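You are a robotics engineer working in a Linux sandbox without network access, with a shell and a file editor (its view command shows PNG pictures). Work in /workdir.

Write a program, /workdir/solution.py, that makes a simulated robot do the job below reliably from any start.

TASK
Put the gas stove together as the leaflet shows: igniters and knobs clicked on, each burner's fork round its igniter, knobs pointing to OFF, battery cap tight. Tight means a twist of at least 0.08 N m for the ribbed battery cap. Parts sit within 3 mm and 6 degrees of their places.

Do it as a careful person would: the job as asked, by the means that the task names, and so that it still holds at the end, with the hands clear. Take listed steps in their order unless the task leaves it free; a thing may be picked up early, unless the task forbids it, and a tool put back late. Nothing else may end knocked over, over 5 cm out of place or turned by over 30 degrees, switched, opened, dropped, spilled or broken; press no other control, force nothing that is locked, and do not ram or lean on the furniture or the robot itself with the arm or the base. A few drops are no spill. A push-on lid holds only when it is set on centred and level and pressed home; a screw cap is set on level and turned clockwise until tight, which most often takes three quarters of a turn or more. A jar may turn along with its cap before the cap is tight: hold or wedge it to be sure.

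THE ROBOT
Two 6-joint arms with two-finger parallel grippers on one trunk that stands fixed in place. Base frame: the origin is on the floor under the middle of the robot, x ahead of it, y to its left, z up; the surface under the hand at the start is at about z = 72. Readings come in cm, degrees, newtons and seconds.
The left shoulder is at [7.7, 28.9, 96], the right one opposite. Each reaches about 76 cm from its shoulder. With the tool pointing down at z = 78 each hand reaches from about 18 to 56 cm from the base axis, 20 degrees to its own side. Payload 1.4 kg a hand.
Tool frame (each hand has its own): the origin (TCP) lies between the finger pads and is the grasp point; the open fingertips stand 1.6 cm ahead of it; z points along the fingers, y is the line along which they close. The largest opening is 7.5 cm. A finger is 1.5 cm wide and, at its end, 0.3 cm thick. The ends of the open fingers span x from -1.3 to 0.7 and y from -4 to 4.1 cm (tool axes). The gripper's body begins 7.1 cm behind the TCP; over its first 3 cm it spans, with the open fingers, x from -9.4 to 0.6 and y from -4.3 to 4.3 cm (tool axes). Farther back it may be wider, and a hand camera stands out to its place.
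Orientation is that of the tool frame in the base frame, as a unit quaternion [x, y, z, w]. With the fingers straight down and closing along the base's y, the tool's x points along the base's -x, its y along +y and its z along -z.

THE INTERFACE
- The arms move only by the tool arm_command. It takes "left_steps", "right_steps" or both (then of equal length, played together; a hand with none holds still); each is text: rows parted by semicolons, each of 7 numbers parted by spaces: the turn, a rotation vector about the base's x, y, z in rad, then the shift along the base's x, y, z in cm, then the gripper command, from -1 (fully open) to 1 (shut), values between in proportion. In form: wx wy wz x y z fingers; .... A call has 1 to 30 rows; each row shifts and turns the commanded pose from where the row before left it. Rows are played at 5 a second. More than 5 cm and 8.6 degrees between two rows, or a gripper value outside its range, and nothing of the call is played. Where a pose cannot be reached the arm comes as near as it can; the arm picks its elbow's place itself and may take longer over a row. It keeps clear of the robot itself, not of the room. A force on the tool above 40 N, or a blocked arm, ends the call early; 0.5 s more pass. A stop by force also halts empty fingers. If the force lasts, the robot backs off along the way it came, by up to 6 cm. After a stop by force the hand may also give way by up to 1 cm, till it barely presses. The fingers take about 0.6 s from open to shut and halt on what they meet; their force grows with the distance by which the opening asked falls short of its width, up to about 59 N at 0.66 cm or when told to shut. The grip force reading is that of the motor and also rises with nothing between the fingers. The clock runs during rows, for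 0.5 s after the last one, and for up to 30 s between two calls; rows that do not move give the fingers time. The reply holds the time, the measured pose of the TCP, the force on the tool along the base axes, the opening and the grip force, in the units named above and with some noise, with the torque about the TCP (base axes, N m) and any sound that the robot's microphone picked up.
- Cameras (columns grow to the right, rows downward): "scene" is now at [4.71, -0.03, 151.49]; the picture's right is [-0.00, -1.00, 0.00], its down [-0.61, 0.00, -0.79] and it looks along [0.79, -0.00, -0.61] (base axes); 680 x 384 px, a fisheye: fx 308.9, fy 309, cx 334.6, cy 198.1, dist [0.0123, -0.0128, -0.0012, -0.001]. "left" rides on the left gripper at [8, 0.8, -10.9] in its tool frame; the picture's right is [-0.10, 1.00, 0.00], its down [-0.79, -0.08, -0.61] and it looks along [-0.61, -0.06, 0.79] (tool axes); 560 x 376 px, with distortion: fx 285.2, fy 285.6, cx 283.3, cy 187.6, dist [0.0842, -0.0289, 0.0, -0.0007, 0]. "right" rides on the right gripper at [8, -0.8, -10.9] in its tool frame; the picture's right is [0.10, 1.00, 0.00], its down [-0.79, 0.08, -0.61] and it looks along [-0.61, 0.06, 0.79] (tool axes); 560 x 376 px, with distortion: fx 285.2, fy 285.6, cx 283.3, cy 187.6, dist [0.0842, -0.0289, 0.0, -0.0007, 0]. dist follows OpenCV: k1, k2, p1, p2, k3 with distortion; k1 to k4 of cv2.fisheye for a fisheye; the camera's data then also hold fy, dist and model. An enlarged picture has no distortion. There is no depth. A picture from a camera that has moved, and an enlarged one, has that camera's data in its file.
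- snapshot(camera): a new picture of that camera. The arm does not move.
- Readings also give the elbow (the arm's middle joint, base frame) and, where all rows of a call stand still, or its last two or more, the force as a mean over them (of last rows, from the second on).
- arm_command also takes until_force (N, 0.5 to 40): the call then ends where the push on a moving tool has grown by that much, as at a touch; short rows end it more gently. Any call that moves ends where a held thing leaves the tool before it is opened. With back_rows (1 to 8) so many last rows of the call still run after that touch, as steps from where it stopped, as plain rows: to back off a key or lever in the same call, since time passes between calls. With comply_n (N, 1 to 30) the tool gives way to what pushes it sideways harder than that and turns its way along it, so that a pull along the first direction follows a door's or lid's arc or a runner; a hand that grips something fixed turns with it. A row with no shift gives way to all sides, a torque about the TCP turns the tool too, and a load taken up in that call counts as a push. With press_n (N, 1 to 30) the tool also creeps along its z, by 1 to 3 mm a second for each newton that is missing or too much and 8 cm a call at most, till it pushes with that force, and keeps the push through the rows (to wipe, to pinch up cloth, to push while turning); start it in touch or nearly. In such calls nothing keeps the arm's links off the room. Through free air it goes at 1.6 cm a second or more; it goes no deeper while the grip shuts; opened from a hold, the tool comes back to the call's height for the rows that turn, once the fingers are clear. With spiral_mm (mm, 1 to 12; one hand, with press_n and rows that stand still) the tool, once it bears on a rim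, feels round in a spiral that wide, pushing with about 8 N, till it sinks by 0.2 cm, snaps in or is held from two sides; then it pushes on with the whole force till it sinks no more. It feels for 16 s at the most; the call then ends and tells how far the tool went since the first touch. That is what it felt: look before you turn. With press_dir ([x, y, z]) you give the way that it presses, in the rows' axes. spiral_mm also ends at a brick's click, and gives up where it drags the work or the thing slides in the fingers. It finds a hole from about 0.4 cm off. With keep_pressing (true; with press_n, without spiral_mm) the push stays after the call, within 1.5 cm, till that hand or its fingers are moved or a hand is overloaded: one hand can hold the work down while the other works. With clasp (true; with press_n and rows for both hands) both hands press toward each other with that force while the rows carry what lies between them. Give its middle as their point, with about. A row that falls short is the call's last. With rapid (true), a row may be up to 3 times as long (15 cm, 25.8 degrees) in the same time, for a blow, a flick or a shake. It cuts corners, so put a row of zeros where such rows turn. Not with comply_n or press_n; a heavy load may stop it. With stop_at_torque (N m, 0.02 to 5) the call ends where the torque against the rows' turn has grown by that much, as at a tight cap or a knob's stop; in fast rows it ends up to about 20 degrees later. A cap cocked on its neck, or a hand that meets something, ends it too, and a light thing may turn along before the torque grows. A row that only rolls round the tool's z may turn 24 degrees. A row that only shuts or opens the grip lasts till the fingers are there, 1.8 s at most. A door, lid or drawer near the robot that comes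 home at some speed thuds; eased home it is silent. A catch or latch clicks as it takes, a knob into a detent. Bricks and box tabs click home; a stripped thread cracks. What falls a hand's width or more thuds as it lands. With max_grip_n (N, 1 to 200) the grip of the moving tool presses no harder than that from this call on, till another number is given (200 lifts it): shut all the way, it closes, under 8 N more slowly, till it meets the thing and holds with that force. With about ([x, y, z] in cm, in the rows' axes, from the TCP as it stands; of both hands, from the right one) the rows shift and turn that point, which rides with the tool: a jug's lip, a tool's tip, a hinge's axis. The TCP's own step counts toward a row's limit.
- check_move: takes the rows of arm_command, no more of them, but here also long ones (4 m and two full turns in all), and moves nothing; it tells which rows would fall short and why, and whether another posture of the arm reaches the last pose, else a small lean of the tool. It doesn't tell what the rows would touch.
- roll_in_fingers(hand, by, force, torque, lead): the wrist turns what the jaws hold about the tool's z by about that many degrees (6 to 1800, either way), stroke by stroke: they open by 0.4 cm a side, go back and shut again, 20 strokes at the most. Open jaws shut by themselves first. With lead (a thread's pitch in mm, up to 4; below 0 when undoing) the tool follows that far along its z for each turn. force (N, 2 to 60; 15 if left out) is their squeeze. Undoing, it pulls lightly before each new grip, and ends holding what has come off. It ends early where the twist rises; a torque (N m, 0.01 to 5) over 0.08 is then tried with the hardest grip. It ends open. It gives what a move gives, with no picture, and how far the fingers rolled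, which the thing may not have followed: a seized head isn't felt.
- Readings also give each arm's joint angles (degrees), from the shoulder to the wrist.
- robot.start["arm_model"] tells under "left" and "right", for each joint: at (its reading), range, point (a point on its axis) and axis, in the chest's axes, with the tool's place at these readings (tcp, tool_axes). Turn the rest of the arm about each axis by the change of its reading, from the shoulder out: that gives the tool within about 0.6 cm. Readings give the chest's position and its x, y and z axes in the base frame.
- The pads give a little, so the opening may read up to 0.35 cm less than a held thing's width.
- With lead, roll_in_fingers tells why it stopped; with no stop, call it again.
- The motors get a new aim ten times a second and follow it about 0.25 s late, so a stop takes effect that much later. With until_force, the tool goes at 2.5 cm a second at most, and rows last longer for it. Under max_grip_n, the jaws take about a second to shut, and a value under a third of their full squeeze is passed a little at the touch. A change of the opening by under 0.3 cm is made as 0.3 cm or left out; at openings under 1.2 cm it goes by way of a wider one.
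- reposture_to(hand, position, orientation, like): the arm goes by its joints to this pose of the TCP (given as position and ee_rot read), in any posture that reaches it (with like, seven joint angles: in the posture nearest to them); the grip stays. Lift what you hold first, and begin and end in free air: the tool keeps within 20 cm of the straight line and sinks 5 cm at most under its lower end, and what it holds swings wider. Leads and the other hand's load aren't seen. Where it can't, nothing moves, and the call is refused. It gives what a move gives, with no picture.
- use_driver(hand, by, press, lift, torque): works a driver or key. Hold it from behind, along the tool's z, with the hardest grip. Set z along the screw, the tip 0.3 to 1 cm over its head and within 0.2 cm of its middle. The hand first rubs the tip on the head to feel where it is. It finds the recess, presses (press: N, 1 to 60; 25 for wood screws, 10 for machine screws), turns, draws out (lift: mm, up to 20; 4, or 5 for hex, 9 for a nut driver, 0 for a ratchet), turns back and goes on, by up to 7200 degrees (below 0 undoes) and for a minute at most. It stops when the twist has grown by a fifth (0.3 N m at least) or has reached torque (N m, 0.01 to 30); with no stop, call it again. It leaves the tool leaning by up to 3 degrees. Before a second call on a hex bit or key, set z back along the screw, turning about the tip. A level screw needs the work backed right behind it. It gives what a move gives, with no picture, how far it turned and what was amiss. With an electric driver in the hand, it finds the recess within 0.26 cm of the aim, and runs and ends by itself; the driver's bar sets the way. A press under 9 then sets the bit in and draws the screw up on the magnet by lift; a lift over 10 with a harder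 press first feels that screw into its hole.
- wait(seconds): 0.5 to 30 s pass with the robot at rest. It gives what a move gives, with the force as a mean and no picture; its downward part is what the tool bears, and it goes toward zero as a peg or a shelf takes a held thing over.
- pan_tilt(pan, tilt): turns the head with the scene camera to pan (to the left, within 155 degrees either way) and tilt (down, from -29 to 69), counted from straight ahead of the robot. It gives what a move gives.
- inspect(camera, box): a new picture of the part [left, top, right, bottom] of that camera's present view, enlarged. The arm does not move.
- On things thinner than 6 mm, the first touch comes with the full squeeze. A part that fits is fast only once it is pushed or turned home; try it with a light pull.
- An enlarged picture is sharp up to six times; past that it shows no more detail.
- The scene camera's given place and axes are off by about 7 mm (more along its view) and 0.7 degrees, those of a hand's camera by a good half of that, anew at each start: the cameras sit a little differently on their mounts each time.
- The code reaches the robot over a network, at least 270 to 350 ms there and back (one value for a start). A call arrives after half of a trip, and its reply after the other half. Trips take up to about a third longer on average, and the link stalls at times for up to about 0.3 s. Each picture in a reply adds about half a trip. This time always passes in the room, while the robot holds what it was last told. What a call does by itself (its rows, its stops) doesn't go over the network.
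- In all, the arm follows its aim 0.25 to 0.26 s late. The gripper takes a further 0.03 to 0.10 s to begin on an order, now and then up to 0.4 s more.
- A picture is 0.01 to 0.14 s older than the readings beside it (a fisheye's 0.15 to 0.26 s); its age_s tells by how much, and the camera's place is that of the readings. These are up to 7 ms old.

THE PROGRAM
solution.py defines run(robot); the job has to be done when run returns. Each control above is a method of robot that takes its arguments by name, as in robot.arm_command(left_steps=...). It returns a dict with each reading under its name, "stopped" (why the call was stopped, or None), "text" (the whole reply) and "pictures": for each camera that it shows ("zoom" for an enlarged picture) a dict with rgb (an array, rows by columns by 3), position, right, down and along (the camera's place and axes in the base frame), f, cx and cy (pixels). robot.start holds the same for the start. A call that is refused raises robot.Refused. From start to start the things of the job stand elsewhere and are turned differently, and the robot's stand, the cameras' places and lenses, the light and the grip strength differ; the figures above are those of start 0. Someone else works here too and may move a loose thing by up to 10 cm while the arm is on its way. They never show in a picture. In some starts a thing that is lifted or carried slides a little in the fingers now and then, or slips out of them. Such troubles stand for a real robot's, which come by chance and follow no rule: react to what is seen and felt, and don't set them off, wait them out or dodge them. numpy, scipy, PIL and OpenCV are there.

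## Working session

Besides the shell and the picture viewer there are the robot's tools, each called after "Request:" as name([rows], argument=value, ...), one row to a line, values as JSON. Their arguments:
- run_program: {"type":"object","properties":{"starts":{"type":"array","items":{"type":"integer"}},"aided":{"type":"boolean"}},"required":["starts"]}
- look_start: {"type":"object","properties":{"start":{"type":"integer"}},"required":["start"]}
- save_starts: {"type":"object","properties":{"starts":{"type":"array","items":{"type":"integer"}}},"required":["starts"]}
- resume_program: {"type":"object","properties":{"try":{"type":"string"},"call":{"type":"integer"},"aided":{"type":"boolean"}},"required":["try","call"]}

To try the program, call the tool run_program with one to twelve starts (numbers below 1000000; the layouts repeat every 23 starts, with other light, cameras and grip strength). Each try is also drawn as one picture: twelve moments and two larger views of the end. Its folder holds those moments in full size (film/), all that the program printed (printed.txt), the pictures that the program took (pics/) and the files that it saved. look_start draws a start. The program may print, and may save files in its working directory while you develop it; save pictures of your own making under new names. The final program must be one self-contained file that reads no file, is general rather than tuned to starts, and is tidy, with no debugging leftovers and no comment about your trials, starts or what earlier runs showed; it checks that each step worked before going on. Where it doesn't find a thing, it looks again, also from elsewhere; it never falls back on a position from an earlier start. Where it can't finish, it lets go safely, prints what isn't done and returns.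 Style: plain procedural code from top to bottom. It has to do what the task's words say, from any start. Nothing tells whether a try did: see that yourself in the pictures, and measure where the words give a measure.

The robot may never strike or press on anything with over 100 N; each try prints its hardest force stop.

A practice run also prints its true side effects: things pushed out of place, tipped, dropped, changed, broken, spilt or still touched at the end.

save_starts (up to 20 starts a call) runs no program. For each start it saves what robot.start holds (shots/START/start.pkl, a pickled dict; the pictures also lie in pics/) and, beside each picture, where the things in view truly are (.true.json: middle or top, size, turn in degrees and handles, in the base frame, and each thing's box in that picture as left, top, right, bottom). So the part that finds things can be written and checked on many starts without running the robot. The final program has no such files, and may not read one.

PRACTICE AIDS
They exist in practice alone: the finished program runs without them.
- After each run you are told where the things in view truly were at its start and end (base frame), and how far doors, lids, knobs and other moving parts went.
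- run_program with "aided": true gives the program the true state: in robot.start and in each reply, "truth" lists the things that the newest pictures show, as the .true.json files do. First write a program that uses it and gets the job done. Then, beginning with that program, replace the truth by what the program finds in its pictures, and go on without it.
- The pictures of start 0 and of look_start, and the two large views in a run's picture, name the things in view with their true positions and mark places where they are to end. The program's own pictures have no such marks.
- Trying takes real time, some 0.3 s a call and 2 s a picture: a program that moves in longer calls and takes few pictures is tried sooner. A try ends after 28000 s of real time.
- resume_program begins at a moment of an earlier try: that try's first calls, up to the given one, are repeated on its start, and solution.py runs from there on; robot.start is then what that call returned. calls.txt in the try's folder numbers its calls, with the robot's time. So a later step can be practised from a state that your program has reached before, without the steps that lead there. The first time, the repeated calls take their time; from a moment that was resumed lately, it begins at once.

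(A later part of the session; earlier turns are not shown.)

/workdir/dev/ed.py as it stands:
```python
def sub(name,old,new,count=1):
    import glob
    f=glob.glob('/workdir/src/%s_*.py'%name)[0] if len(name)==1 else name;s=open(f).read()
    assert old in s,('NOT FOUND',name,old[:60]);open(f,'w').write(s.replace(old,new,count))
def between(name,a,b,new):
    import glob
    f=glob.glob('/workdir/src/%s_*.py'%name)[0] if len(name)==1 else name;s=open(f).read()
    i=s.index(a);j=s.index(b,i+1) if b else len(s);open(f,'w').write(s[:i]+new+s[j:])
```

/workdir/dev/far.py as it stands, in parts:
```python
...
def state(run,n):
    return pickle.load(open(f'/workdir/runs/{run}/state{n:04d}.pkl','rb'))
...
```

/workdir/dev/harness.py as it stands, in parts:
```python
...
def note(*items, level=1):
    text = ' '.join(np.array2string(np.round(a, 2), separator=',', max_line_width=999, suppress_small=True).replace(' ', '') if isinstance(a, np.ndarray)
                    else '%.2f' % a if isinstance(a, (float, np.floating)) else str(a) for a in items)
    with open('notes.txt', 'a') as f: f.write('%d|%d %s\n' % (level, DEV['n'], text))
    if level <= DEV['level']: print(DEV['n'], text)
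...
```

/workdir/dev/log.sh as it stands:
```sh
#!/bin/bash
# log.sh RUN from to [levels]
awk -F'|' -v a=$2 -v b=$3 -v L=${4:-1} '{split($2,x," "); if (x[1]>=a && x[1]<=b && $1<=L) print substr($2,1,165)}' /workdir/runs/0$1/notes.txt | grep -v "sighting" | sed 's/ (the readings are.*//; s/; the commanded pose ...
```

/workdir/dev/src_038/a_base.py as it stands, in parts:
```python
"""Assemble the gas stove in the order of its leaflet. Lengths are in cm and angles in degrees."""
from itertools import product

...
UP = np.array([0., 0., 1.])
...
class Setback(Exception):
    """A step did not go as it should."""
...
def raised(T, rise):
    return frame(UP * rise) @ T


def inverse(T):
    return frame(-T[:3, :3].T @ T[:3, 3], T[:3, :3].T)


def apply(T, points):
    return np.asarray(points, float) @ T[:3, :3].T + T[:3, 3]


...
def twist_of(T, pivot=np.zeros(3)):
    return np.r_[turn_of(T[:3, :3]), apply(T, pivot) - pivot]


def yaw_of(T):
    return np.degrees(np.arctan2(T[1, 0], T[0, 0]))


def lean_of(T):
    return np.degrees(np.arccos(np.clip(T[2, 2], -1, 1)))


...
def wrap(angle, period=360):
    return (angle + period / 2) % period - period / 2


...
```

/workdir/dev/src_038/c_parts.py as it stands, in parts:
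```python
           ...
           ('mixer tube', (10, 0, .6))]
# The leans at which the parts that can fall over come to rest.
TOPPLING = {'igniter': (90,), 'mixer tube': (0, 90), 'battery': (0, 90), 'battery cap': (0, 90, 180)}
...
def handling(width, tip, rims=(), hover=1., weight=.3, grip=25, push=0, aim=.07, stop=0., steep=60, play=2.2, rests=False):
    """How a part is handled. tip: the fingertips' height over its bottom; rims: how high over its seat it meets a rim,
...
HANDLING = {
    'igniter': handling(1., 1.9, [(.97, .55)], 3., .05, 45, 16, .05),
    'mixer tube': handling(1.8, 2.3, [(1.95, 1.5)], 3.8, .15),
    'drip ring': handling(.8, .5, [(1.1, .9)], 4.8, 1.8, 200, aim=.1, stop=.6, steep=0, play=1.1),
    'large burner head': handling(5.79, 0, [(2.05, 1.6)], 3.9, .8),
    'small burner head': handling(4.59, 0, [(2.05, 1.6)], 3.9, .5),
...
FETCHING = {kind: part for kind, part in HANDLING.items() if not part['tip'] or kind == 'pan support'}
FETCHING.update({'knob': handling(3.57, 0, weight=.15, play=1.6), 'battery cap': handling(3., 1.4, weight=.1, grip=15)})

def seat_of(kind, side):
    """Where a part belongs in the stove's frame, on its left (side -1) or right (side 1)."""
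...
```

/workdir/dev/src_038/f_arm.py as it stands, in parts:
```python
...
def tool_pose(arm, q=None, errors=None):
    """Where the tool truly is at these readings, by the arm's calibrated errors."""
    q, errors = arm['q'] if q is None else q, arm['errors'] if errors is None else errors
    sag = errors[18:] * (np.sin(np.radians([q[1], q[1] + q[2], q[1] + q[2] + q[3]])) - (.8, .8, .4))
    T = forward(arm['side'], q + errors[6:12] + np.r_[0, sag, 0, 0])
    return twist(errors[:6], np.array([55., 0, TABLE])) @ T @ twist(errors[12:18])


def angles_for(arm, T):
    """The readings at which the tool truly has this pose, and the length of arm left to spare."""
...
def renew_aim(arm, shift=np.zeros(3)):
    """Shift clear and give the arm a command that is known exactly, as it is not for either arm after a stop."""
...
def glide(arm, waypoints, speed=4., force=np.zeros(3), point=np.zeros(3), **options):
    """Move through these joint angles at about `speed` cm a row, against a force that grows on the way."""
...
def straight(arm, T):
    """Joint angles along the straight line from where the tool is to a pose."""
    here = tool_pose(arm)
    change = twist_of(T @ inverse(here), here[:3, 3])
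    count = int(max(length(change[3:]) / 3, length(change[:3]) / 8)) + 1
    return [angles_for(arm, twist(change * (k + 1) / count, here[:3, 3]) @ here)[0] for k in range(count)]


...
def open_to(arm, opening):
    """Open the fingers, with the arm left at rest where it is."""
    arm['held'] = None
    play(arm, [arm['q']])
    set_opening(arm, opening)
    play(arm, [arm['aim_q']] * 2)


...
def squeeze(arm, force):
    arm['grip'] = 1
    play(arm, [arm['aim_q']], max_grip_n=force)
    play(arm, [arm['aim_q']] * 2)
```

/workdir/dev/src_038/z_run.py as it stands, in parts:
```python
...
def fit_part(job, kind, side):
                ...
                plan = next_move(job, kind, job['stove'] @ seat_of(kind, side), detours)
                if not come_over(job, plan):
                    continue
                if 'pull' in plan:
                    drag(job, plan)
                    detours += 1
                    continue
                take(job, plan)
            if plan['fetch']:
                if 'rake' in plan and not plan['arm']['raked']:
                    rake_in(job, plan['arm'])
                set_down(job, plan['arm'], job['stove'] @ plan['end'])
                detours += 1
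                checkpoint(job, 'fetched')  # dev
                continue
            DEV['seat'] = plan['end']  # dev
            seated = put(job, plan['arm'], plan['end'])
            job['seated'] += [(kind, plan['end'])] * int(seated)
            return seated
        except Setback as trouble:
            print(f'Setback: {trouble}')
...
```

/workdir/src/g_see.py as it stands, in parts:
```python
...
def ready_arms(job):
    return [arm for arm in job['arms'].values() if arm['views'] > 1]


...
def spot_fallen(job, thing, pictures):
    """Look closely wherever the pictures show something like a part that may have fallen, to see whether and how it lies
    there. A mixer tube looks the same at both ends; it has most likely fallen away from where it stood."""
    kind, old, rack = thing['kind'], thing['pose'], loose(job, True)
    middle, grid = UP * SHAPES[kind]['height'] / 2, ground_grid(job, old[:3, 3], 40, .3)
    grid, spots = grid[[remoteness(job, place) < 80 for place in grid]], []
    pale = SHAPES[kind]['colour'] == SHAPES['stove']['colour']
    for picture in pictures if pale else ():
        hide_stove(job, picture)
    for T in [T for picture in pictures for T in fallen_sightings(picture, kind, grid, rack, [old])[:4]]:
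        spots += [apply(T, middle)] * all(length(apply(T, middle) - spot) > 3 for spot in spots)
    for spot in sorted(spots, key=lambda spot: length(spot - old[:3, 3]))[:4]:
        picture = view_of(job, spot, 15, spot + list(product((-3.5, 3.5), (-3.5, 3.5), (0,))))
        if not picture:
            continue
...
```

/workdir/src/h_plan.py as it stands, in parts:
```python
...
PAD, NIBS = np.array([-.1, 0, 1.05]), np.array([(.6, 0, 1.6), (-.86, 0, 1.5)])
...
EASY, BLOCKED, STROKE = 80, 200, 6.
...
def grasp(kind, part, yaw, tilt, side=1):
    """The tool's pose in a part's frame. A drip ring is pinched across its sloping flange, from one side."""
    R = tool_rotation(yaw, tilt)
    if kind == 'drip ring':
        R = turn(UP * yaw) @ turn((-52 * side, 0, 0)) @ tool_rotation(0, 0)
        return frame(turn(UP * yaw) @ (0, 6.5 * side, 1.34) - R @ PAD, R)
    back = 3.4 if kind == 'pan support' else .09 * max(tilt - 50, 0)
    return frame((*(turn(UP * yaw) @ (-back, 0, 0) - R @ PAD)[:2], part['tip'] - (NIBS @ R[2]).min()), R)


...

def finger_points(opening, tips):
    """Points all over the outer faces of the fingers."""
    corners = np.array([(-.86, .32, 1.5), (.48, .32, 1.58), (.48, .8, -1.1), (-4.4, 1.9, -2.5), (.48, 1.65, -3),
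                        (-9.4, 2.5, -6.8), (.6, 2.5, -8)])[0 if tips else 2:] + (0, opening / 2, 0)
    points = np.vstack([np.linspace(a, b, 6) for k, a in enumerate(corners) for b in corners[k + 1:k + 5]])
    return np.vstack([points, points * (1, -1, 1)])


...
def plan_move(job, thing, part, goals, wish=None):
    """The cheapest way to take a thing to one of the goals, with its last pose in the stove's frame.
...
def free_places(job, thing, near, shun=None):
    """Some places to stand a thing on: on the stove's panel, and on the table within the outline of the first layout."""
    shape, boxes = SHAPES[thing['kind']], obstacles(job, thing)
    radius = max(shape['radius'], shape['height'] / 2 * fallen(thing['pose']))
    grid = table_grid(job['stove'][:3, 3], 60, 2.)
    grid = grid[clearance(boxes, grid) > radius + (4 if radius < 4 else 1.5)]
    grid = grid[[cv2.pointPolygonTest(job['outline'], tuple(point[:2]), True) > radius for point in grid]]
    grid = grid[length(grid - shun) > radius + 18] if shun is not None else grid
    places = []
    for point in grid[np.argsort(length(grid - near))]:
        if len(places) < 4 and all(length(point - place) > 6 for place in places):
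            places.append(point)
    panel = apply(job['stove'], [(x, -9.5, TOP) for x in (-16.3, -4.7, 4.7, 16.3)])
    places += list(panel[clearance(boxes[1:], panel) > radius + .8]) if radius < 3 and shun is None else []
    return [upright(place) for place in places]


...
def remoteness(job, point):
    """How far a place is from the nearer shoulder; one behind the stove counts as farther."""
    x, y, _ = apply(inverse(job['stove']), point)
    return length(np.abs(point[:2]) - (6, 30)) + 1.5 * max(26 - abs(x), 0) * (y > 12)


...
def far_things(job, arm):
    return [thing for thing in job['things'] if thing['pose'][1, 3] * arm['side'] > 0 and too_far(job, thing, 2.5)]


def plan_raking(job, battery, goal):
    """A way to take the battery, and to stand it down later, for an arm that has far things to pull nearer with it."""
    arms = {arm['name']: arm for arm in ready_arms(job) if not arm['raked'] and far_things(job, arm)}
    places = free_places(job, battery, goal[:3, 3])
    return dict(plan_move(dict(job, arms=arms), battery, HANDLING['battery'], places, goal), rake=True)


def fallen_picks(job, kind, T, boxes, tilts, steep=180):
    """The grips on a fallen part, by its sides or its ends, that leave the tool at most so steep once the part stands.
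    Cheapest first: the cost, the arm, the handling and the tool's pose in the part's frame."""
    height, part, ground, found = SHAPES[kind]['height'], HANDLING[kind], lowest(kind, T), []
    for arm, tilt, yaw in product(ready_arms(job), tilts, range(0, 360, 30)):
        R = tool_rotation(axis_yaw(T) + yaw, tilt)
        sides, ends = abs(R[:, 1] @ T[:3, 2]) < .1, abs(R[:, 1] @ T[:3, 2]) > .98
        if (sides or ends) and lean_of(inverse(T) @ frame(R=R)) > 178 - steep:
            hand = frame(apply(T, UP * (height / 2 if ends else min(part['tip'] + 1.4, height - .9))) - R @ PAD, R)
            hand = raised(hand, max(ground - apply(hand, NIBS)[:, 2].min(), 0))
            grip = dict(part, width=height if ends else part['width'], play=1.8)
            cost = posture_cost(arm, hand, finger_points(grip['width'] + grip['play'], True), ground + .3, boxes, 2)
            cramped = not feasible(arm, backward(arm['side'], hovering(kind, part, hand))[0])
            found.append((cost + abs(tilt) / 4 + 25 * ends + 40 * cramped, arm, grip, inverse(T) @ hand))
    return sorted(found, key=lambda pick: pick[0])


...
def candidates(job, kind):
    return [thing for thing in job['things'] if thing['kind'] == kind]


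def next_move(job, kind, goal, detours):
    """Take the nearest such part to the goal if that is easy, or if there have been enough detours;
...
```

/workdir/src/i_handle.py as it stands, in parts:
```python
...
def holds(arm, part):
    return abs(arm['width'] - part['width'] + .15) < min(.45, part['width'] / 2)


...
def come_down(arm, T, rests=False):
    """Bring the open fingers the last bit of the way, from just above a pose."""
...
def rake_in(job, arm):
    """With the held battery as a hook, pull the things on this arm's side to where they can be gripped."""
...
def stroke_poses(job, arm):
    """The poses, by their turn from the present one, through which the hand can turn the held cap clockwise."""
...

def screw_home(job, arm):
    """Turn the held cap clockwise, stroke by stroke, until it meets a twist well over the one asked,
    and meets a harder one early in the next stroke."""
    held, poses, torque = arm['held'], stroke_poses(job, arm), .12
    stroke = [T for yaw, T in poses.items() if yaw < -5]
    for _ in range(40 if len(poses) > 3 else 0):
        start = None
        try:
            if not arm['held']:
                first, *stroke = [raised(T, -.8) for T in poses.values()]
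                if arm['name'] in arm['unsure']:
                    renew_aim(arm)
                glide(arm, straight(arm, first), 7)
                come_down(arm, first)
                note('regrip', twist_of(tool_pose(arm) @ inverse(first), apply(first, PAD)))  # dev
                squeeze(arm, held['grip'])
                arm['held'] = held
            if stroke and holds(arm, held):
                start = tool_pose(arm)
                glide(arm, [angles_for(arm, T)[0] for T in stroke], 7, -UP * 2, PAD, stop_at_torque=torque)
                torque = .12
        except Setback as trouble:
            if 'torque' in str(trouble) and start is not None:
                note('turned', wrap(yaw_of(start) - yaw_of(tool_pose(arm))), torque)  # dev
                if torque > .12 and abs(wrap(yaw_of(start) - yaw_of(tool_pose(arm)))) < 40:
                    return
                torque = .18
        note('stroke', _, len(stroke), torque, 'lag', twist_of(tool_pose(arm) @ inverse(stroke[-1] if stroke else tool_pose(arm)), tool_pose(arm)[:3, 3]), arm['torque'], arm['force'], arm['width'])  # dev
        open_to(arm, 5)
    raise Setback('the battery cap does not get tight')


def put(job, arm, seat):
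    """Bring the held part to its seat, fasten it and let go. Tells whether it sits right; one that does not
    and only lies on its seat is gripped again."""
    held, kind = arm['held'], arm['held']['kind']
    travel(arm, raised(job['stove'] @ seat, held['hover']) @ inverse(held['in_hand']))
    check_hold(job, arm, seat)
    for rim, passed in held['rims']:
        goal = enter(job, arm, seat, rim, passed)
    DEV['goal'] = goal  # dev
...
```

```bash
cd /workdir/dev; python - <<'E'
from ed import *
sub('a',"from itertools import product","from functools import lru_cache\nfrom itertools import product")
sub('h',"def finger_points(opening, tips):","@lru_cache\ndef finger_points(opening, tips):")
E
python --version; cd ..; for s in 34 40 18 19; do echo $s; grep "STOP" runs/039_start$s/notes.txt | grep -v torque | cut -c1-140; done; grep -c "" runs/039_start19/calls.txt; dev/log.sh 39_start19 369 421 1 | cut -c1-150
```

```text
Python 3.13.15
34
1|102 STOP stopped in row 5 (left hand): the held thing left the tool; the commanded pose is now the measured one
1|228 STOP stopped in row 4 (right hand): the held thing left the tool; the commanded pose is now the measured one
40
1|274 STOP stopped in row 5 (left hand): the held thing left the tool; the commanded pose is now the measured one
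1|353 STOP stopped in row 4 (left hand): the force on the tool passed its limit at 40 N (the readings are from after the stop); the commande
1|436 STOP stopped in row 6 (right hand): the held thing left the tool; the commanded pose is now the measured one
1|656 STOP stopped in row 12 (right hand): the held thing left the tool; the commanded pose is now the measured one
1|894 STOP stopped in row 5 (right hand): the held thing left the tool; the commanded pose is now the measured one
1|932 STOP stopped in row 5 (right hand): the held thing left the tool; the commanded pose is now the measured one
18
19
1|663 STOP stopped in row 3 (left hand): the force on the tool passed its limit at 40 N (the readings are from after the stop); the commande
754
369 seated bezel 0.85 [-0.04,0.22,-0.,-0.02,-0.05,0.02]
369    truth 
369 ==  13 bezel 1 t 1063
369 plan bezel False 27.82 right 25.00
372 thing bezel 0.88 [-0.07,-0.01,-0.,-0.11,-0.12,-0.03] -0.02
374 thing bezel 0.87 [-0.07,0.01,-0.,0.03,-0.08,-0.02] -0.04
376 down [-0.94,0.1,0.14,-0.27,-0.05,-0.15] [-3.2,-1.7,9.1]
378 gripped 4.49 [0.07,-0.38,0.31,-0.21,-0.29,0.09] gap -0.18
381 held 0.86 [0.09,0.04,-0.04,-0.12,0.01,0.]
382 stove 0.89 [-0.04,0.07,0.12,-0.02,0.17,0.]
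386    aimed off [0.34,0.03,2.1] turn [0.22,-1.51,-0.22] F [2.,1.,-1.] w 4.49 
388 stove 0.91 [-0.07,0.16,0.1,-0.01,0.11,-0.1]
389    entered off [-0.16,0.08,0.38] turn [0.19,0.27,-0.21] F [-5.,-3.,4.] w 4.49 
391 held 0.44 [0.46,-2.63,-0.22,-0.46,0.06,0.19]
391 held 0.89 [0.23,-10.57,-0.09,-0.13,0.02,0.15]
396 SETBACK the bezel has slid in the fingers
401 plan bezel False 27.89 right 25.00
403 thing bezel 0.87 [0.05,-0.01,-0.,0.06,0.01,0.01] -0.03
405 thing bezel 0.88 [0.04,0.05,-0.,-0.04,0.08,-0.02] -0.05
406 down [-0.31,0.4,0.07,0.01,-0.19,-0.17] [-2.8,-1.4,8.7]
408 gripped 4.49 [-0.01,-0.46,0.11,-0.04,0.07,0.01] gap -0.19
411 held 0.88 [0.06,0.07,-0.03,-0.11,0.01,-0.]
412 stove 0.92 [-0.03,0.02,0.11,-0.02,0.17,-0.02]
414    aimed off [0.34,-0.05,1.99] turn [0.4,-1.32,0.15] F [-4.,-3.,-1.] w 4.49 
416 stove 0.92 [-0.06,0.16,0.07,0.,0.08,-0.1]
416    entered off [-0.04,-0.01,0.02] turn [0.41,0.46,0.11] F [-4.,-2.,2.] w 4.49 
420 stove 0.86 [0.05,-0.12,0.01,0.05,0.04,0.17]
421 seated bezel 0.87 [-0.13,-0.05,-0.,0.03,-0.04,0.01]
421    truth 
421 ==  14 battery 0 t 1193
```

```bash
cd /workdir; for s in 34 18 19; do echo $s; grep -E "seated|turned|pushed|snap" runs/039_start$s/notes.txt | cut -c3-110 | grep -v "^[0-9]* *truth" | grep -E "seated|turned"; done; dev/log.sh 39_start18 352 412 1 | cut -c1-150
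```

```text
34
64 seated igniter 0.91 [0.31,-0.17,-0.,-0.02,0.01,0.02]
89 seated igniter 0.87 [0.78,0.19,0.,-0.02,0.01,0.02]
157 seated mixer tube 0.95 [-1.45,0.56,-0.01,-0.05,-0.03,-0.04]
182 seated mixer tube 0.76 [-1.17,-0.9,-0.07,0.,-0.,-0.02]
217 seated drip ring 0.90 [-0.19,0.12,-0.,0.03,-0.1,-0.03]
254 seated drip ring 0.85 [-0.22,0.04,-0.,0.09,-0.04,0.01]
282 seated large burner head 0.81 [0.04,0.06,0.13,-0.09,-0.02,-0.03]
303 seated small burner head 0.79 [-0.06,-0.11,0.36,-0.02,-0.05,-0.03]
323 seated large flame ring 0.87 [-0.22,0.,0.01,0.02,-0.1,-0.05]
358 seated small flame ring 0.92 [-0.06,-0.09,0.05,0.02,-0.03,-0.03]
379 seated large burner cap 0.93 [-0.83,0.57,0.04,0.02,-0.17,-0.12]
402 seated small burner cap 0.76 [-0.13,0.17,-0.07,0.06,-0.12,-0.01]
424 seated bezel 0.84 [-0.07,0.12,0.,-0.01,0.02,0.11]
451 seated bezel 0.84 [-0.13,-0.09,0.,-0.04,-0.06,0.01]
517 seated battery 0.81 [0.44,-0.29,0.01,0.02,0.01,0.06]
566 seated knob 0.82 [0.16,-0.4,0.83,-0.03,-0.01,0.02]
608 seated knob 0.79 [-0.42,0.76,-1.86,0.01,-0.02,-0.02]
707 turned 94.43 0.12
715 turned 3.96 0.18
721 seated battery cap 0.82 [1.31,0.37,0.03,-0.02,0.04,0.06]
742 seated pan support 0.90 [0.09,-0.08,0.03,-0.03,-0.04,-0.08]
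767 seated pan support 0.86 [-0.13,0.04,-0.01,0.04,-0.05,-0.08]
18
65 seated igniter 0.91 [0.49,-0.18,0.,-0.02,0.,0.06]
111 seated igniter 0.93 [0.85,0.21,-0.,-0.,0.,0.04]
138 seated mixer tube 0.93 [-1.63,0.48,0.03,-0.04,-0.05,-0.07]
161 seated mixer tube 0.89 [-1.62,-0.91,-0.01,0.,-0.07,-0.03]
182 seated drip ring 0.90 [-0.18,-0.05,-0.,-0.02,-0.08,-0.03]
205 seated drip ring 0.84 [-0.1,0.19,-0.,0.05,-0.07,-0.05]
230 seated large burner head 0.82 [0.07,0.06,0.18,-0.08,-0.05,-0.06]
252 seated small burner head 0.81 [0.15,-0.1,0.04,0.03,-0.04,-0.02]
283 seated large flame ring 0.89 [0.06,0.04,0.1,-0.06,-0.05,-0.03]
306 seated small flame ring 0.90 [0.14,-0.04,-0.15,-0.14,-0.11,-0.]
328 seated large burner cap 0.92 [-0.86,0.34,-0.02,-0.,-0.13,-0.1]
352 seated small burner cap 0.89 [-1.31,-0.47,-0.1,-0.05,-0.07,0.]
412 seated bezel 0.82 [-0.16,0.19,0.,0.,-0.05,0.03]
435 seated bezel 0.79 [-0.06,-0.12,0.,0.02,-0.03,0.04]
486 seated battery 0.82 [0.36,0.28,0.,-0.04,0.02,0.11]
527 seated knob 0.84 [0.18,-0.51,1.29,-0.02,-0.01,0.03]
576 seated knob 0.84 [-0.28,0.42,-0.53,-0.,-0.02,-0.02]
646 turned 8.87 0.12
679 turned 19.52 0.12
688 turned 10.31 0.18
694 seated battery cap 0.75 [0.58,1.42,-0.26,-0.07,0.01,0.07]
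714 seated pan support 0.87 [0.02,-0.02,0.15,-0.01,-0.11,0.02]
742 seated pan support 0.86 [-0.11,0.13,0.21,-0.04,-0.05,-0.08]
19
68 seated igniter 0.91 [0.7,-0.18,0.,-0.02,0.01,0.03]
92 seated igniter 0.89 [0.75,0.4,-0.,-0.01,0.02,0.01]
114 seated mixer tube 0.84 [-1.28,0.54,-0.03,-0.04,-0.03,-0.01]
143 seated mixer tube 0.56 [-2.66,-0.17,-0.12,-0.04,-0.16,-0.05]
167 seated drip ring 0.86 [-0.19,0.09,-0.,0.01,-0.08,-0.02]
188 seated drip ring 0.88 [-0.18,-0.04,0.,0.09,0.01,0.04]
210 seated large burner head 0.79 [0.14,0.09,1.51,-0.07,-0.05,-0.03]
250 seated small burner head 0.75 [-0.17,-0.14,-0.14,-0.01,-0.05,-0.01]
275 seated large flame ring 0.89 [-0.08,0.04,0.11,-0.01,-0.05,-0.01]
300 seated small flame ring 0.90 [-0.14,-0.04,-0.02,-0.04,-0.05,0.]
324 seated large burner cap 0.94 [-0.57,0.11,-0.07,-0.01,-0.11,-0.06]
348 seated small burner cap 0.78 [-1.2,0.53,0.12,-0.07,-0.01,-0.01]
369 seated bezel 0.85 [-0.04,0.22,-0.,-0.02,-0.05,0.02]
421 seated bezel 0.87 [-0.13,-0.05,-0.,0.03,-0.04,0.01]
482 seated battery 0.80 [-0.07,0.45,-0.04,-0.07,0.05,0.13]
529 seated knob 0.77 [-0.21,-0.87,1.97,-0.02,-0.01,0.01]
582 seated knob 0.72 [-0.54,0.14,-0.75,-0.02,-0.02,0.03]
650 turned 129.24 0.12
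687 turned 53.03 0.12
698 turned 30.03 0.18
704 seated battery cap 0.76 [1.16,-0.69,0.35,-0.,0.04,0.06]
727 seated pan support 0.85 [0.06,-0.1,0.29,-0.01,-0.04,-0.09]
753 seated pan support 0.85 [-0.,-0.08,-0.1,0.05,-0.1,-0.04]
352 seated small burner cap 0.89 [-1.31,-0.47,-0.1,-0.05,-0.07,0.]
352    truth 
352 ==  12 bezel -1 t 964
352 plan bezel False 2.64 left 0.00
355 thing bezel 0.90 [0.01,-0.17,-0.,-0.12,0.09,0.02] 0.02
357 thing bezel 0.87 [0.01,0.09,0.,0.01,0.05,0.03] 0.05
358 down [-0.06,-0.08,-0.33,-0.07,-0.06,-0.17] [-3.7,0.,7.]
360 gripped 4.40 [0.16,-0.16,-0.33,-0.05,0.01,-0.] gap -0.20
363 held 0.85 [-0.41,1.92,0.,0.18,0.05,0.05]
364 stove 0.88 [0.05,0.04,0.09,0.07,-0.13,-0.05]
374    aimed off [-0.13,0.16,1.22] turn [-0.89,0.11,0.16] F [-1.,1.,-1.] w 4.37 
376 stove 0.84 [0.01,0.11,0.2,0.07,0.03,-0.09]
377    entered off [-0.31,0.04,0.39] turn [-0.63,0.91,0.07] F [-6.,2.,5.] w 4.37 
379 held 0.83 [-0.08,-0.3,0.01,-0.04,-0.,0.06]
389    aimed off [-0.11,0.05,1.5] turn [-0.69,0.01,0.18] F [2.,-0.,1.] w 4.37 
391 stove 0.89 [0.04,0.09,0.22,0.06,0.02,-0.13]
392    entered off [-0.42,0.14,0.57] turn [-0.73,1.4,0.17] F [-5.,2.,6.] w 4.37 
394 held 0.88 [-0.81,-0.75,0.02,-0.07,-0.,0.06]
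395    aimed off [0.65,-0.,1.82] turn [0.02,-1.67,0.04] F [-7.,2.,0.] w 4.37 
397 stove 0.88 [0.06,0.13,0.21,0.09,0.02,-0.17]
397    entered off [0.61,0.05,1.42] turn [-0.02,-1.42,0.2] F [-6.,2.,7.] w 4.37 
399 held 0.84 [-0.04,1.96,-0.04,-0.03,-0.,-0.]
405    aimed off [0.03,0.02,1.25] turn [-0.13,-0.73,0.28] F [-0.,0.,-0.] w 4.37 
407 stove 0.87 [-0.,0.14,0.21,0.07,0.,-0.08]
407    entered off [-0.13,-0.01,0.08] turn [-0.09,0.19,0.21] F [-3.,0.,5.] w 4.37 
411 stove 0.85 [-0.04,-0.,0.31,0.1,0.08,0.16]
412 seated bezel 0.82 [-0.16,0.19,0.,0.,-0.05,0.03]
412    truth 
412 ==  13 bezel 1 t 1130
412 plan bezel False 14.78 right 10.00
```

```bash
cd /workdir; dev/log.sh 39_start19 596 705 1 | cut -c1-170; dev/log.sh 39_start40 335 365 3 | cut -c1-150
```

```text
596 ==  fetched t 1696
596 plan battery cap False 31.58 left 20.00
600 thing battery cap 0.84 [-0.15,-0.06,0.,-0.04,0.1,-0.02] 6.18
602 thing battery cap 0.83 [-0.02,-0.1,0.,0.02,0.07,-0.08] 6.10
604 down [-0.09,-1.01,0.4,-0.11,-0.15,-0.04] [-3.2,0.4,1.3]
606 gripped 2.94 [0.93,0.56,0.08,0.07,0.18,-0.1] gap -0.07
609 held 0.76 [0.06,0.07,-0.02,-0.19,0.01,-0.03]
609 held 0.71 [0.05,0.33,-0.02,-0.19,0.01,-0.04]
609 held 0.70 [0.05,0.28,-0.08,-0.2,0.01,-0.03]
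610 stove 0.87 [0.1,-0.06,0.08,0.01,-0.04,-0.]
613    aimed off [0.2,0.02,2.92] turn [0.21,-1.3,-0.02] F [6.,-2.,0.] w 2.94 
615 stove 0.83 [0.05,0.04,-0.05,-0.07,-0.07,-0.05]
615    entered off [-0.49,0.1,0.97] turn [0.3,0.76,0.05] F [-1.,1.,1.] w 2.94 
616 stove 0.80 [0.04,0.01,-0.01,-0.05,-0.08,-0.06]
618    aimed off [0.09,-0.03,0.91] turn [0.02,-0.54,-0.04] F [4.,-2.,0.] w 2.94 
620 stove 0.81 [0.07,0.13,-0.06,-0.09,-0.07,-0.14]
620    entered off [0.11,0.01,0.64] turn [0.1,-0.74,-0.02] F [1.,0.,7.] w 2.94 
621 stroke 0 9 0.12 lag [-0.02,-0.48,0.9,0.04,0.08,0.06] [0.09,0.23,0.1] [-8.6,3.6,-0.1] 2.94
625 regrip [0.1,-0.94,0.15,0.03,0.03,0.09]
628 stroke 1 17 0.12 lag [0.34,-0.2,0.69,0.08,0.25,-0.27] [0.02,0.22,0.07] [-6.3,2.8,-0.3] 2.94
633 regrip [-0.22,-0.67,-0.,-0.13,-0.02,-0.47]
636 stroke 2 17 0.12 lag [0.58,-0.4,1.04,0.07,0.26,-0.53] [0.13,0.27,0.17] [-6.1,2.1,1.] 2.90
640 regrip [0.44,-0.43,0.,-0.17,0.16,-0.31]
643 stroke 3 17 0.12 lag [0.43,-0.23,1.02,0.02,0.2,-0.5] [0.11,0.3,0.1] [-8.,4.,-0.5] 2.94
647 regrip [-0.15,-0.52,0.03,-0.02,-0.01,-0.37]
650 STOP stopped in row 19 (left hand): the torque grew by the amount asked
650 turned 129.24 0.12
650 stroke 4 17 0.18 lag [0.18,0.13,6.9,0.04,0.2,-0.45] [-0.01,0.06,-0.11] [8.6,-2.6,3.3] 2.90
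657 regrip [-0.11,-0.23,-0.08,0.09,0.06,0.2]
660 stroke 5 17 0.12 lag [-0.15,0.02,0.82,0.15,0.11,0.02] [0.03,0.27,0.13] [0.1,-1.3,1.] 2.90
663 STOP stopped in row 3 (left hand): the force on the tool passed its limit at 40 N
663 stroke 6 17 0.12 lag [0.11,0.58,3.27,-0.13,0.05,-0.46] [0.03,-0.03,0.05] [-3.3,1.4,-0.4] 5.02
669 regrip [-0.04,0.54,-0.,-0.08,0.22,0.12]
672 stroke 7 17 0.12 lag [0.24,-0.18,0.27,0.07,0.24,-0.47] [0.09,0.1,0.13] [-9.9,2.7,0.1] 2.94
675 regrip [-0.04,0.3,-0.15,-0.01,0.09,0.23]
678 stroke 8 17 0.12 lag [-0.01,-0.21,0.53,0.09,0.14,0.07] [0.08,0.21,0.11] [-9.5,2.,1.2] 2.94
684 regrip [-0.63,0.8,0.07,-0.18,0.04,-0.19]
687 STOP stopped in row 9 (left hand): the torque grew by the amount asked
687 turned 53.03 0.12
687 stroke 9 17 0.18 lag [0.34,0.69,82.98,0.11,-0.82,-0.48] [-0.05,0.06,-0.13] [-2.3,1.5,-0.1] 2.94
695 regrip [-0.23,0.47,-0.15,-0.18,0.15,0.1]
698 STOP stopped in row 7 (left hand): the torque grew by the amount asked
698 turned 30.03 0.18
703 stove 0.86 [0.29,0.02,0.14,0.11,-0.1,0.08]
704 seated battery cap 0.76 [1.16,-0.69,0.35,-0.,0.04,0.06]
704    truth 
704 ==  18 pan support -1 t 2316
704 plan pan support False 44.88 left 30.00
336 pulse [-0.59,-0.89,0.] [-0.2,-0.72,0.06]
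337 pulse [-0.51,-0.41,0.] [-0.71,-0.38,-0.03]
338 pulse [0.44,-0.47,0.] [0.49,-0.53,-0.03]
339 pulse [-0.22,-0.,0.] [0.02,0.14,0.06]
340 pulse [-0.17,-0.17,0.] [-0.13,-0.09,0.01]
340 settled 5 off 0.05 dz -1.48 turn [-1.6,0.55,-0.56]
340    aimed off [0.37,-0.06,1.98] turn [1.18,-1.21,0.56] F [-5.,-2.,-1.] w 4.42 
341 lower 2.23 2.05 2.50 62.00
342 stove 0.73 [0.04,0.15,0.25,0.03,0.16,-0.17]
342    entered off [-0.17,0.15,0.05] turn [1.11,0.57,0.47] F [0.,-0.,3.] w 4.42 
346 stove 0.81 [0.18,-0.14,-0.03,0.09,0.14,-0.01]
347 seated small flame ring 0.91 [-0.11,-0.06,-0.05,-0.12,-0.09,0.]
347    truth 
347 ==  10 large burner cap -1 t 950
347 plan large burner cap False 28.46 left 25.00
350 thing large burner cap 0.81 [-0.02,0.58,-0.,-0.1,-0.16,0.06] 0.07
352 thing large burner cap 0.66 [-0.04,0.04,0.,-0.03,0.04,-0.] 0.07
352 settled 0 off 0.14 dz -0.81 turn [-0.35,1.72,-0.19]
353 STOP stopped in row 4 (left hand): the force on the tool passed its limit at 40 N
353 SETBACK stopped in row 4 (left hand): the force on the tool passed its limit at 40 N
358 plan large burner cap False 28.10 left 25.00
360 thing large burner cap 0.78 [-0.,0.15,0.,0.03,-0.14,0.05] 0.11
362 thing large burner cap 0.69 [-0.09,-0.04,0.,-0.03,0.05,-0.03] 0.09
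362 settled 0 off 0.02 dz -0.88 turn [-0.23,1.28,-0.09]
363 lower 1.43 1.12 1.50 30.69
363 down [0.14,0.91,0.25,-0.21,0.04,-0.24] [-3.8,-0.5,8.2]
365 gripped 5.85 [0.38,-0.89,0.14,-0.19,-0.05,0.07] gap -0.24
```

```bash
cd /workdir; dev/log.sh 39_start18 605 695 1 | cut -c1-170;  dev/log.sh 39_start34 635 722 1 | cut -c1-170
```

```text
605 stove 0.84 [0.05,-0.08,0.19,0.06,-0.06,-0.02]
609    aimed off [0.26,0.01,3.08] turn [-1.62,-1.02,-0.15] F [-3.,1.,-1.] w 2.88 
611 stove 0.90 [0.13,0.06,0.22,0.08,0.03,-0.05]
611    entered off [-0.38,-0.17,0.81] turn [-1.71,1.47,-0.15] F [-3.,2.,1.] w 2.88 
612 stove 0.86 [0.14,0.05,0.22,0.07,0.03,-0.06]
613    aimed off [0.11,0.02,0.91] turn [-1.34,0.36,-0.18] F [-3.,1.,-0.] w 2.88 
615 stove 0.83 [0.03,0.1,0.27,0.08,0.06,-0.13]
615    entered off [0.1,-0.02,0.58] turn [-1.26,0.73,-0.1] F [-5.,4.,5.] w 2.88 
616 stroke 0 10 0.12 lag [0.2,0.72,-0.22,-0.21,-0.12,0.01] [0.08,-0.09,0.03] [-9.4,4.6,1.4] 2.88
619 regrip [-0.05,0.12,-0.07,-0.08,-0.06,0.12]
622 stroke 1 20 0.12 lag [0.23,0.32,-0.09,-0.2,-0.04,0.01] [0.1,-0.08,0.06] [-8.1,4.7,2.1] 2.94
627 regrip [0.28,-0.88,0.,0.2,-0.05,0.18]
630 stroke 2 20 0.12 lag [-0.17,0.33,0.09,-0.23,-0.16,0.02] [0.08,-0.1,0.02] [-6.6,2.,2.2] 2.94
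635 regrip [0.76,-0.26,-0.05,0.01,0.08,-0.21]
638 stroke 3 20 0.12 lag [0.11,0.52,0.05,-0.23,-0.11,-0.32] [0.1,-0.07,0.05] [-5.6,3.,0.6] 2.88
643 regrip [0.29,-0.37,0.05,0.05,0.01,0.15]
646 STOP stopped in row 3 (left hand): the torque grew by the amount asked
646 turned 8.87 0.12
646 stroke 4 20 0.18 lag [-0.71,-0.62,151.23,0.7,0.26,0.03] [0.15,0.25,-0.05] [-0.9,1.4,0.8] 2.94
652 regrip [-0.28,-0.49,-0.05,0.11,-0.12,0.29]
655 stroke 5 20 0.12 lag [0.2,0.16,-0.08,-0.23,-0.03,-0.12] [0.04,-0.09,0.06] [-8.8,4.9,0.4] 2.94
660 regrip [0.14,-0.05,0.03,-0.06,0.01,0.31]
663 stroke 6 20 0.12 lag [-0.09,0.39,0.08,-0.22,-0.02,0.03] [0.03,-0.11,0.07] [-7.7,3.4,2.] 2.91
668 regrip [0.19,-0.65,-0.24,0.11,0.1,0.33]
671 stroke 7 20 0.12 lag [-0.49,0.52,-0.16,-0.2,-0.23,0.19] [-0.05,-0.12,0.06] [-2.8,1.7,3.5] 2.91
676 regrip [0.29,-0.35,-0.1,0.06,0.12,0.13]
679 STOP stopped in row 5 (left hand): the torque grew by the amount asked
679 turned 19.52 0.12
679 stroke 8 20 0.18 lag [-0.19,-0.54,140.41,0.68,0.06,-0.2] [0.11,0.01,-0.19] [-0.6,1.8,0.7] 2.94
685 regrip [-0.07,0.09,0.18,-0.09,0.06,-0.05]
688 STOP stopped in row 3 (left hand): the torque grew by the amount asked
688 turned 10.31 0.18
693 stove 0.77 [0.33,-0.34,0.22,0.12,0.14,0.04]
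694 seated battery cap 0.75 [0.58,1.42,-0.26,-0.07,0.01,0.07]
694    truth 
694 ==  18 pan support -1 t 2103
694 plan pan support False 40.26 left 25.00
644    aimed off [0.36,0.05,3.24] turn [-0.56,-1.3,-0.02] F [-1.,1.,-0.] w 2.91 
646 stove 0.82 [0.16,-0.,0.15,0.06,0.05,-0.01]
646    entered off [-0.31,-0.02,0.85] turn [-0.5,1.37,-0.17] F [-2.,0.,2.] w 2.91 
647 stove 0.87 [0.14,-0.05,0.12,0.07,0.05,-0.03]
648    aimed off [0.1,-0.02,1.05] turn [-0.45,0.43,-0.04] F [4.,-2.,-0.] w 2.91 
650 stove 0.80 [0.21,0.11,0.18,0.06,0.08,-0.08]
650    entered off [0.17,0.,0.56] turn [-0.47,0.44,-0.15] F [-2.,0.,6.] w 2.91 
651 stroke 0 9 0.12 lag [0.08,0.31,0.06,-0.24,-0.13,0.07] [0.18,0.11,0.05] [-3.5,-0.1,2.9] 2.91
655 regrip [0.16,0.33,0.2,-0.11,0.15,0.13]
658 stroke 1 19 0.12 lag [0.16,0.39,0.04,-0.27,-0.13,-0.39] [0.14,0.16,0.09] [-9.5,2.8,0.2] 2.94
663 regrip [-0.09,-0.17,0.1,-0.,0.06,0.05]
666 stroke 2 19 0.12 lag [0.07,0.15,0.09,-0.24,-0.15,-0.12] [0.15,0.1,0.09] [-3.3,1.5,1.1] 2.94
672 regrip [-0.26,0.12,0.23,-0.,0.01,0.32]
675 stroke 3 19 0.12 lag [-0.08,0.46,-0.12,-0.26,-0.08,0.17] [0.03,-0.09,0.06] [-11.2,3.5,2.1] 2.91
680 regrip [0.17,0.34,0.1,0.04,0.15,0.17]
683 stroke 4 19 0.12 lag [-0.34,0.25,-0.,-0.27,-0.17,0.06] [0.18,0.16,0.07] [-7.,1.8,1.6] 2.91
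689 regrip [-0.3,-0.55,0.18,0.17,-0.03,0.28]
692 stroke 5 19 0.12 lag [0.26,0.42,-0.2,-0.27,-0.11,-0.33] [0.15,0.01,0.09] [-9.2,3.2,0.1] 2.88
697 regrip [0.23,0.52,-0.03,-0.13,0.15,0.1]
700 stroke 6 19 0.12 lag [0.15,0.2,-0.09,-0.26,-0.08,-0.14] [0.14,0.09,0.07] [-10.,3.3,-0.3] 2.88
704 regrip [0.13,-0.06,0.04,-0.03,0.,0.32]
707 STOP stopped in row 15 (left hand): the torque grew by the amount asked
707 turned 94.43 0.12
707 stroke 7 19 0.18 lag [0.14,0.03,57.31,-0.08,-0.61,-0.17] [0.05,0.08,-0.21] [3.1,0.1,0.2] 2.88
712 regrip [-0.19,0.31,0.,-0.05,0.06,0.24]
715 STOP stopped in row 4 (left hand): the torque grew by the amount asked
715 turned 3.96 0.18
720 stove 0.88 [0.29,-0.13,0.06,0.04,0.01,0.1]
721 seated battery cap 0.82 [1.31,0.37,0.03,-0.02,0.04,0.06]
721    truth 
721 ==  18 pan support -1 t 2223
721 plan pan support False 38.52 left 25.00
```

```bash
cd /workdir; python - <<'E'
import glob,re
for d in sorted(glob.glob('runs/03[4-9]_*')):
    try: L=open(d+'/notes.txt').read().splitlines()
    except: continue
    plan=None
    for i,l in enumerate(L):
        m=re.match(r'\d\|(\d+) plan (.*) (True|False) (\S+) (\w+) (\S+)',l)
        if m: plan=m.groups()
        if ' gripped ' in l and plan and float(plan[5])>49 and float(plan[5])<62:
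            nxt=[x for x in L[i:i+14] if 'left the tool' in x and 'STOP' in x]
            print(d[5:],plan[1],plan[2],plan[5],l.split('gripped')[1][:60],nxt[0][2:32] if nxt else '')
E
```

```text
034_start11 drip ring False 52.00  0.63 [-0.79,0.3,-0.57,0.29,0.36,-0.11] gap 0.72 
034_start11 small burner cap False 51.00  4.56 [0.21,-1.29,0.17,-0.06,0.15,0.08] gap -0.19 474 STOP stopped in row 7 (lef
034_start11 small burner cap False 51.00  4.58 [-0.3,-0.94,-0.06,-0.02,-0.02,0.03] gap -0.20 
034_start11 battery cap True 51.00  2.90 [-0.61,-1.39,0.62,-0.57,0.17,-0.13] gap -0.51 
034_start12 drip ring False 52.00  0.62 [-0.69,-0.55,0.16,0.02,0.21,0.02] gap 0.67 
034_start12 drip ring False 52.00  0.62 [0.64,0.,-0.66,0.12,-0.19,0.13] gap 0.75 
034_start12 small burner cap False 51.00  4.58 [-0.4,1.16,0.08,-0.02,0.02,0.02] gap -0.27 
034_start13 drip ring False 52.00  0.70 [-0.18,0.28,0.26,0.06,0.15,-0.22] gap 0.52 
034_start13 drip ring False 52.00  0.62 [0.54,0.08,0.22,0.09,-0.24,-0.16] gap 0.57 
034_start13 small burner cap False 51.00  4.56 [-0.15,-0.15,-0.11,-0.1,0.02,0.11] gap -0.30 
034_start13 knob True 51.00  3.47 [0.44,0.85,-0.16,-0.01,0.14,0.01] gap -0.13 
034_start9 drip ring False 52.00  0.65 [-0.79,-0.18,0.39,0.2,0.5,-0.03] gap 0.91 
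034_start9 drip ring False 52.00  0.67 [0.59,0.39,-0.74,-0.07,-0.14,-0.01] gap 0.61 
034_start9 small burner cap False 51.00  4.61 [-0.55,0.3,-0.09,-0.12,0.08,0.15] gap -0.27 
034_start9 battery cap True 56.00  2.81 [0.03,0.06,0.18,0.56,0.04,0.24] gap 0.59 620 STOP stopped in row 4 (rig
034_start9 battery cap True 54.00  2.88 [1.08,0.87,-0.41,0.69,0.03,0.29] gap 0.73 
035_start11 drip ring False 52.00  0.65 [-0.64,0.02,-0.2,0.16,0.42,0.02] gap 0.85 
035_start11 drip ring False 52.00  0.63 [0.28,0.27,0.15,0.07,-0.06,0.13] gap 0.63 
035_start14 drip ring False 52.00  0.64 [-0.93,0.82,-0.37,0.11,0.13,-0.03] gap 0.56 
035_start14 drip ring False 52.00  0.63 [1.,0.14,-0.21,0.1,-0.32,-0.15] gap 0.67 
035_start14 battery cap True 54.00  2.85 [-0.32,-1.13,-0.,-0.2,0.11,0.] gap -0.16 
035_start15 drip ring False 52.00  0.74 [-0.61,0.18,-0.2,0.17,0.26,-0.26] gap 0.68 
035_start15 drip ring False 52.00  0.65 [-0.38,-0.07,-0.17,0.12,0.17,-0.02] gap 0.76 
035_start15 drip ring False 52.00  0.63 [0.19,0.62,0.29,0.16,-0.17,-0.01] gap 0.61 
035_start15 knob True 51.00  3.46 [-0.3,2.74,-0.28,0.03,-0.07,-0.04] gap -0.08 
035_start16 drip ring False 52.00  0.62 [-0.34,0.03,-0.2,0.2,0.28,-0.17] gap 0.59 
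035_start16 drip ring False 52.00  0.62 [0.27,0.41,0.33,0.21,-0.17,-0.05] gap 0.56 
035_start16 pan support True 54.00  0.58 [0.01,-0.87,0.52,-0.19,0.01,-0.03] gap -0.19 
035_start17 drip ring False 52.00  0.65 [0.07,0.17,-0.16,-0.07,0.1,-0.21] gap 0.47 
035_start17 drip ring False 52.00  0.65 [-0.11,0.56,-0.2,-0.04,0.25,0.1] gap 0.80 
037_start14 battery cap True 54.00  2.86 [-1.2,0.13,0.33,-0.2,-0.04,0.16] gap -0.07 
037_start9 battery cap True 56.00  2.88 [0.1,0.11,0.05,0.04,-0.19,0.26] gap 0.17 
038_start3 battery cap True 50.00  2.93 [0.54,-0.02,-0.4,-0.2,-0.,0.02] gap -1.94 
038_start5 mixer tube True 60.18  1.25 [-0.1,-0.48,0.07,-0.01,-0.02,0.01] gap 0.00 
038_start5 mixer tube True 60.18  1.30 [0.08,-0.39,-0.32,-0.04,0.11,-0.2] gap -0.19 
038_start5 battery True 60.00  1.30 [-0.09,-0.04,0.27,-0.12,0.1,-0.04] gap -4.05 
038_start6 igniter False 50.00  0.87 [0.74,0.06,0.25,-0.09,-0.31,0.39] gap -2.06 
038_start6 battery cap True 54.00  2.86 [0.23,0.08,-0.25,0.17,-0.25,0.11] gap 0.20 
038_start6 battery cap True 60.00  2.90 [-0.7,-1.41,0.52,0.01,-0.12,-0.02] gap -1.81 
039_start18 drip ring False 52.00  0.64 [-0.5,-0.03,0.3,0.22,0.25,-0.22] gap 0.54 
039_start18 drip ring False 52.00  0.64 [0.56,-0.07,-1.03,-0.09,-0.27,-0.07] gap 0.68 
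039_start18 knob True 51.00  3.44 [-0.16,0.86,-0.11,-0.05,-0.18,0.06] gap -0.15 
039_start18 battery cap True 58.00  2.77 [0.55,0.02,-0.24,0.11,0.21,0.02] gap 0.10 
039_start19 drip ring False 52.00  0.63 [-0.51,-0.14,0.34,0.13,0.12,-0.03] gap 0.59 
039_start19 drip ring False 52.00  0.63 [0.81,0.03,-1.07,0.06,-0.28,0.08] gap 0.77 
039_start19 small burner cap False 51.00  4.59 [1.37,0.38,-0.,-0.05,0.31,0.06] gap -0.13 
039_start19 battery cap True 51.00  2.87 [0.84,-0.38,-0.33,-0.09,-0.01,0.03] gap -0.05 
039_start34 mixer tube True 60.70  1.71 [-0.06,0.68,0.23,-0.07,0.03,0.12] gap -2.96 
039_start34 drip ring False 52.00  0.65 [-0.26,-0.42,0.12,-0.07,0.27,-0.12] gap 0.66 
039_start34 drip ring False 52.00  0.62 [0.6,0.18,0.14,0.17,-0.28,-0.12] gap 0.64 228 STOP stopped in row 4 (rig
039_start34 drip ring False 52.00  0.68 [1.06,0.34,0.33,0.09,-0.31,-0.24] gap 0.60 
039_start34 small burner cap False 51.00  4.56 [-0.45,0.39,-0.22,-0.03,0.09,0.03] gap -0.17 
039_start34 battery cap True 51.00  2.88 [0.14,-0.52,0.08,-0.04,0.19,0.25] gap 0.13 
039_start40 drip ring False 52.00  0.63 [0.05,0.32,-0.36,0.25,0.06,-0.27] gap 0.37 
039_start40 drip ring False 52.00  0.63 [-0.16,-0.01,-0.16,0.01,0.16,-0.05] gap 0.61 
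039_start40 battery cap True 56.00  2.79 [-0.15,0.22,-0.65,-0.07,0.22,-0.] gap -0.07 656 STOP stopped in row 12 (ri
```

```bash
cd /workdir/dev; python - <<'E'
from ed import *
sub('h',"    back = 3.4 if kind == 'pan support' else .09 * max(tilt - 50, 0)\n","    back = 3.4 if kind == 'pan support' else 0\n")
sub('c',"'battery cap': handling(3., 1.4, weight=.1, grip=15)})","'battery cap': handling(3., 1., weight=.1)})")
between('h',"def plan_raking(","def fallen_picks(",'''def plan_raking(job, battery, goal):
    """A way to take the battery for an arm that has far things to pull nearer with it. The battery then goes to its goal,
    or else to a free place, as it must if the other arm needs it too."""
    job = dict(job, arms={arm['name']: arm for arm in ready_arms(job) if not arm['raked'] and far_things(job, arm)})
    plan = plan_move(job, battery, HANDLING['battery'], [goal])
    if len(job['arms']) > 1 or plan['cost'] > EASY:
        plan = plan_move(job, battery, HANDLING['battery'], free_places(job, battery, goal[:3, 3]), goal)
    return dict(plan, rake=True)


''')
sub('z',"""            if plan['fetch']:
                if 'rake' in plan and not plan['arm']['raked']:
                    rake_in(job, plan['arm'])
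""","""            if 'rake' in plan and not plan['arm']['raked']:
                rake_in(job, plan['arm'])
            if plan['fetch']:
""")
sub('g',"""    grid, spots = grid[[remoteness(job, place) < 80 for place in grid]], []
""","""    grid, spots = grid[[remoteness(job, place) < 80 and depth_within(job, place) > -9 for place in grid]], []
""")
sub('h',"grid = grid[[cv2.pointPolygonTest(job['outline'], tuple(point[:2]), True) > radius for point in grid]]","grid = grid[[depth_within(job, point) > radius for point in grid]]")
open('/workdir/src/g_see.py','a').write('''

def depth_within(job, point):
    return cv2.pointPolygonTest(job['outline'], tuple(point[:2]), True)
''')
between('i',"def screw_home(","def put(",'''def screw_home(job, arm):
    """Turn the held cap clockwise, stroke by stroke, until it meets a twist well over the one asked, and a harder one
    early in the next stroke. Well short of the thread's end, it must meet that in several strokes."""
    held, poses, turned, stops = arm['held'], stroke_poses(job, arm), 0, 0
    stroke = [T for yaw, T in poses.items() if yaw < -5]
    for _ in range(40 if len(poses) > 3 else 0):
        start, met = None, False
        try:
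            if not arm['held']:
                first, *stroke = [raised(T, -.8) for T in poses.values()]
                if arm['name'] in arm['unsure']:
                    renew_aim(arm)
                glide(arm, straight(arm, first), 7)
                come_down(arm, first)
                note('regrip', twist_of(tool_pose(arm) @ inverse(first), apply(first, PAD)))  # dev
                squeeze(arm, held['grip'])
                arm['held'] = held
            if stroke and holds(arm, held):
                start = tool_pose(arm)
                glide(arm, [angles_for(arm, T)[0] for T in stroke], 7, -UP * 2, PAD, stop_at_torque=.18 if stops else .12)
        except Setback as trouble:
            met = 'torque' in str(trouble)
        if start is not None:
            angle = abs(wrap(yaw_of(start) - yaw_of(tool_pose(arm))))
            turned, stops = turned + angle, (stops * (angle < 40) + 1) * met
            note('stroke', angle, turned, stops, arm['torque'], arm['force'], arm['width'])  # dev
        if stops > (1 if turned > THREAD - 120 else 3):
            return
        open_to(arm, 5)
    raise Setback('the battery cap does not get tight')


''')
sub('c',"# The leans at which","# How far the battery cap turns on its thread.\nTHREAD = 1080\n# The leans at which")
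E
tail -c 400 ../src/g_see.py; python - <<E
from rk import *
for run,n in (('039_start40',647),('039_start40',469),('039_start34',451),('039_start18',435),('039_start19',421),('039_start18',576),('039_start19',582)):
  job=state(run,n)
  for a in job['arms'].values(): a['raked']=False
  print(run,n,[(t['kind'],t['pose'][:2,3].round()) for a in job['arms'].values() for t in far_things(job,a)])
  if candidates(job,'battery'):
    p=next_move(job,'battery',job['stove']@seat_of('battery',0),0);print('   ',p['cost'],p['fetch'],p['arm']['name'],'rake' in p,180-lean_of(p['grasp']))
  else:
    p=next_move(job,'battery cap',job['stove']@seat_of('battery cap',0),0);print('   ',p['cost'],p['fetch'],p['arm']['name'],'pull' in p,180-lean_of(p['grasp']))
E
```

```text
g that stands on the table, within which there surely is table."""
    things = [dict(kind='stove', pose=job['stove'])] + job['things']
    points = np.vstack([apply(thing['pose'], SHAPES[thing['kind']]['points']) for thing in things])
    return cv2.convexHull(points[:, :2].astype(np.float32))


def depth_within(job, point):
    return cv2.pointPolygonTest(job['outline'], tuple(point[:2]), True)
039_start40 647 [('knob', array([78., 21.])), ('battery cap', array([ 73., -33.]))]
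    105.01887197049831 True right False 54.0
039_start40 469 [('knob', array([78., 21.])), ('battery cap', array([ 78., -33.]))]
    10.270181320790977 True left True 4.999999999999915
039_start34 451 [('knob', array([78., 32.]))]
    15.711293504942596 False left True 15.0
039_start18 435 [('battery cap', array([ 76., -29.])), ('knob', array([ 76., -19.]))]
    22.546054337636562 False right True 20.00000000000003
039_start19 421 [('battery cap', array([ 78., -23.]))]
    38.43473896002555 False right True 35.0
039_start18 576 [('battery cap', array([ 76., -29.]))]
    86.77749346333923 True right False 58.0
039_start19 582 []
    59.433856149602065 True right False 51.00000000000003
```

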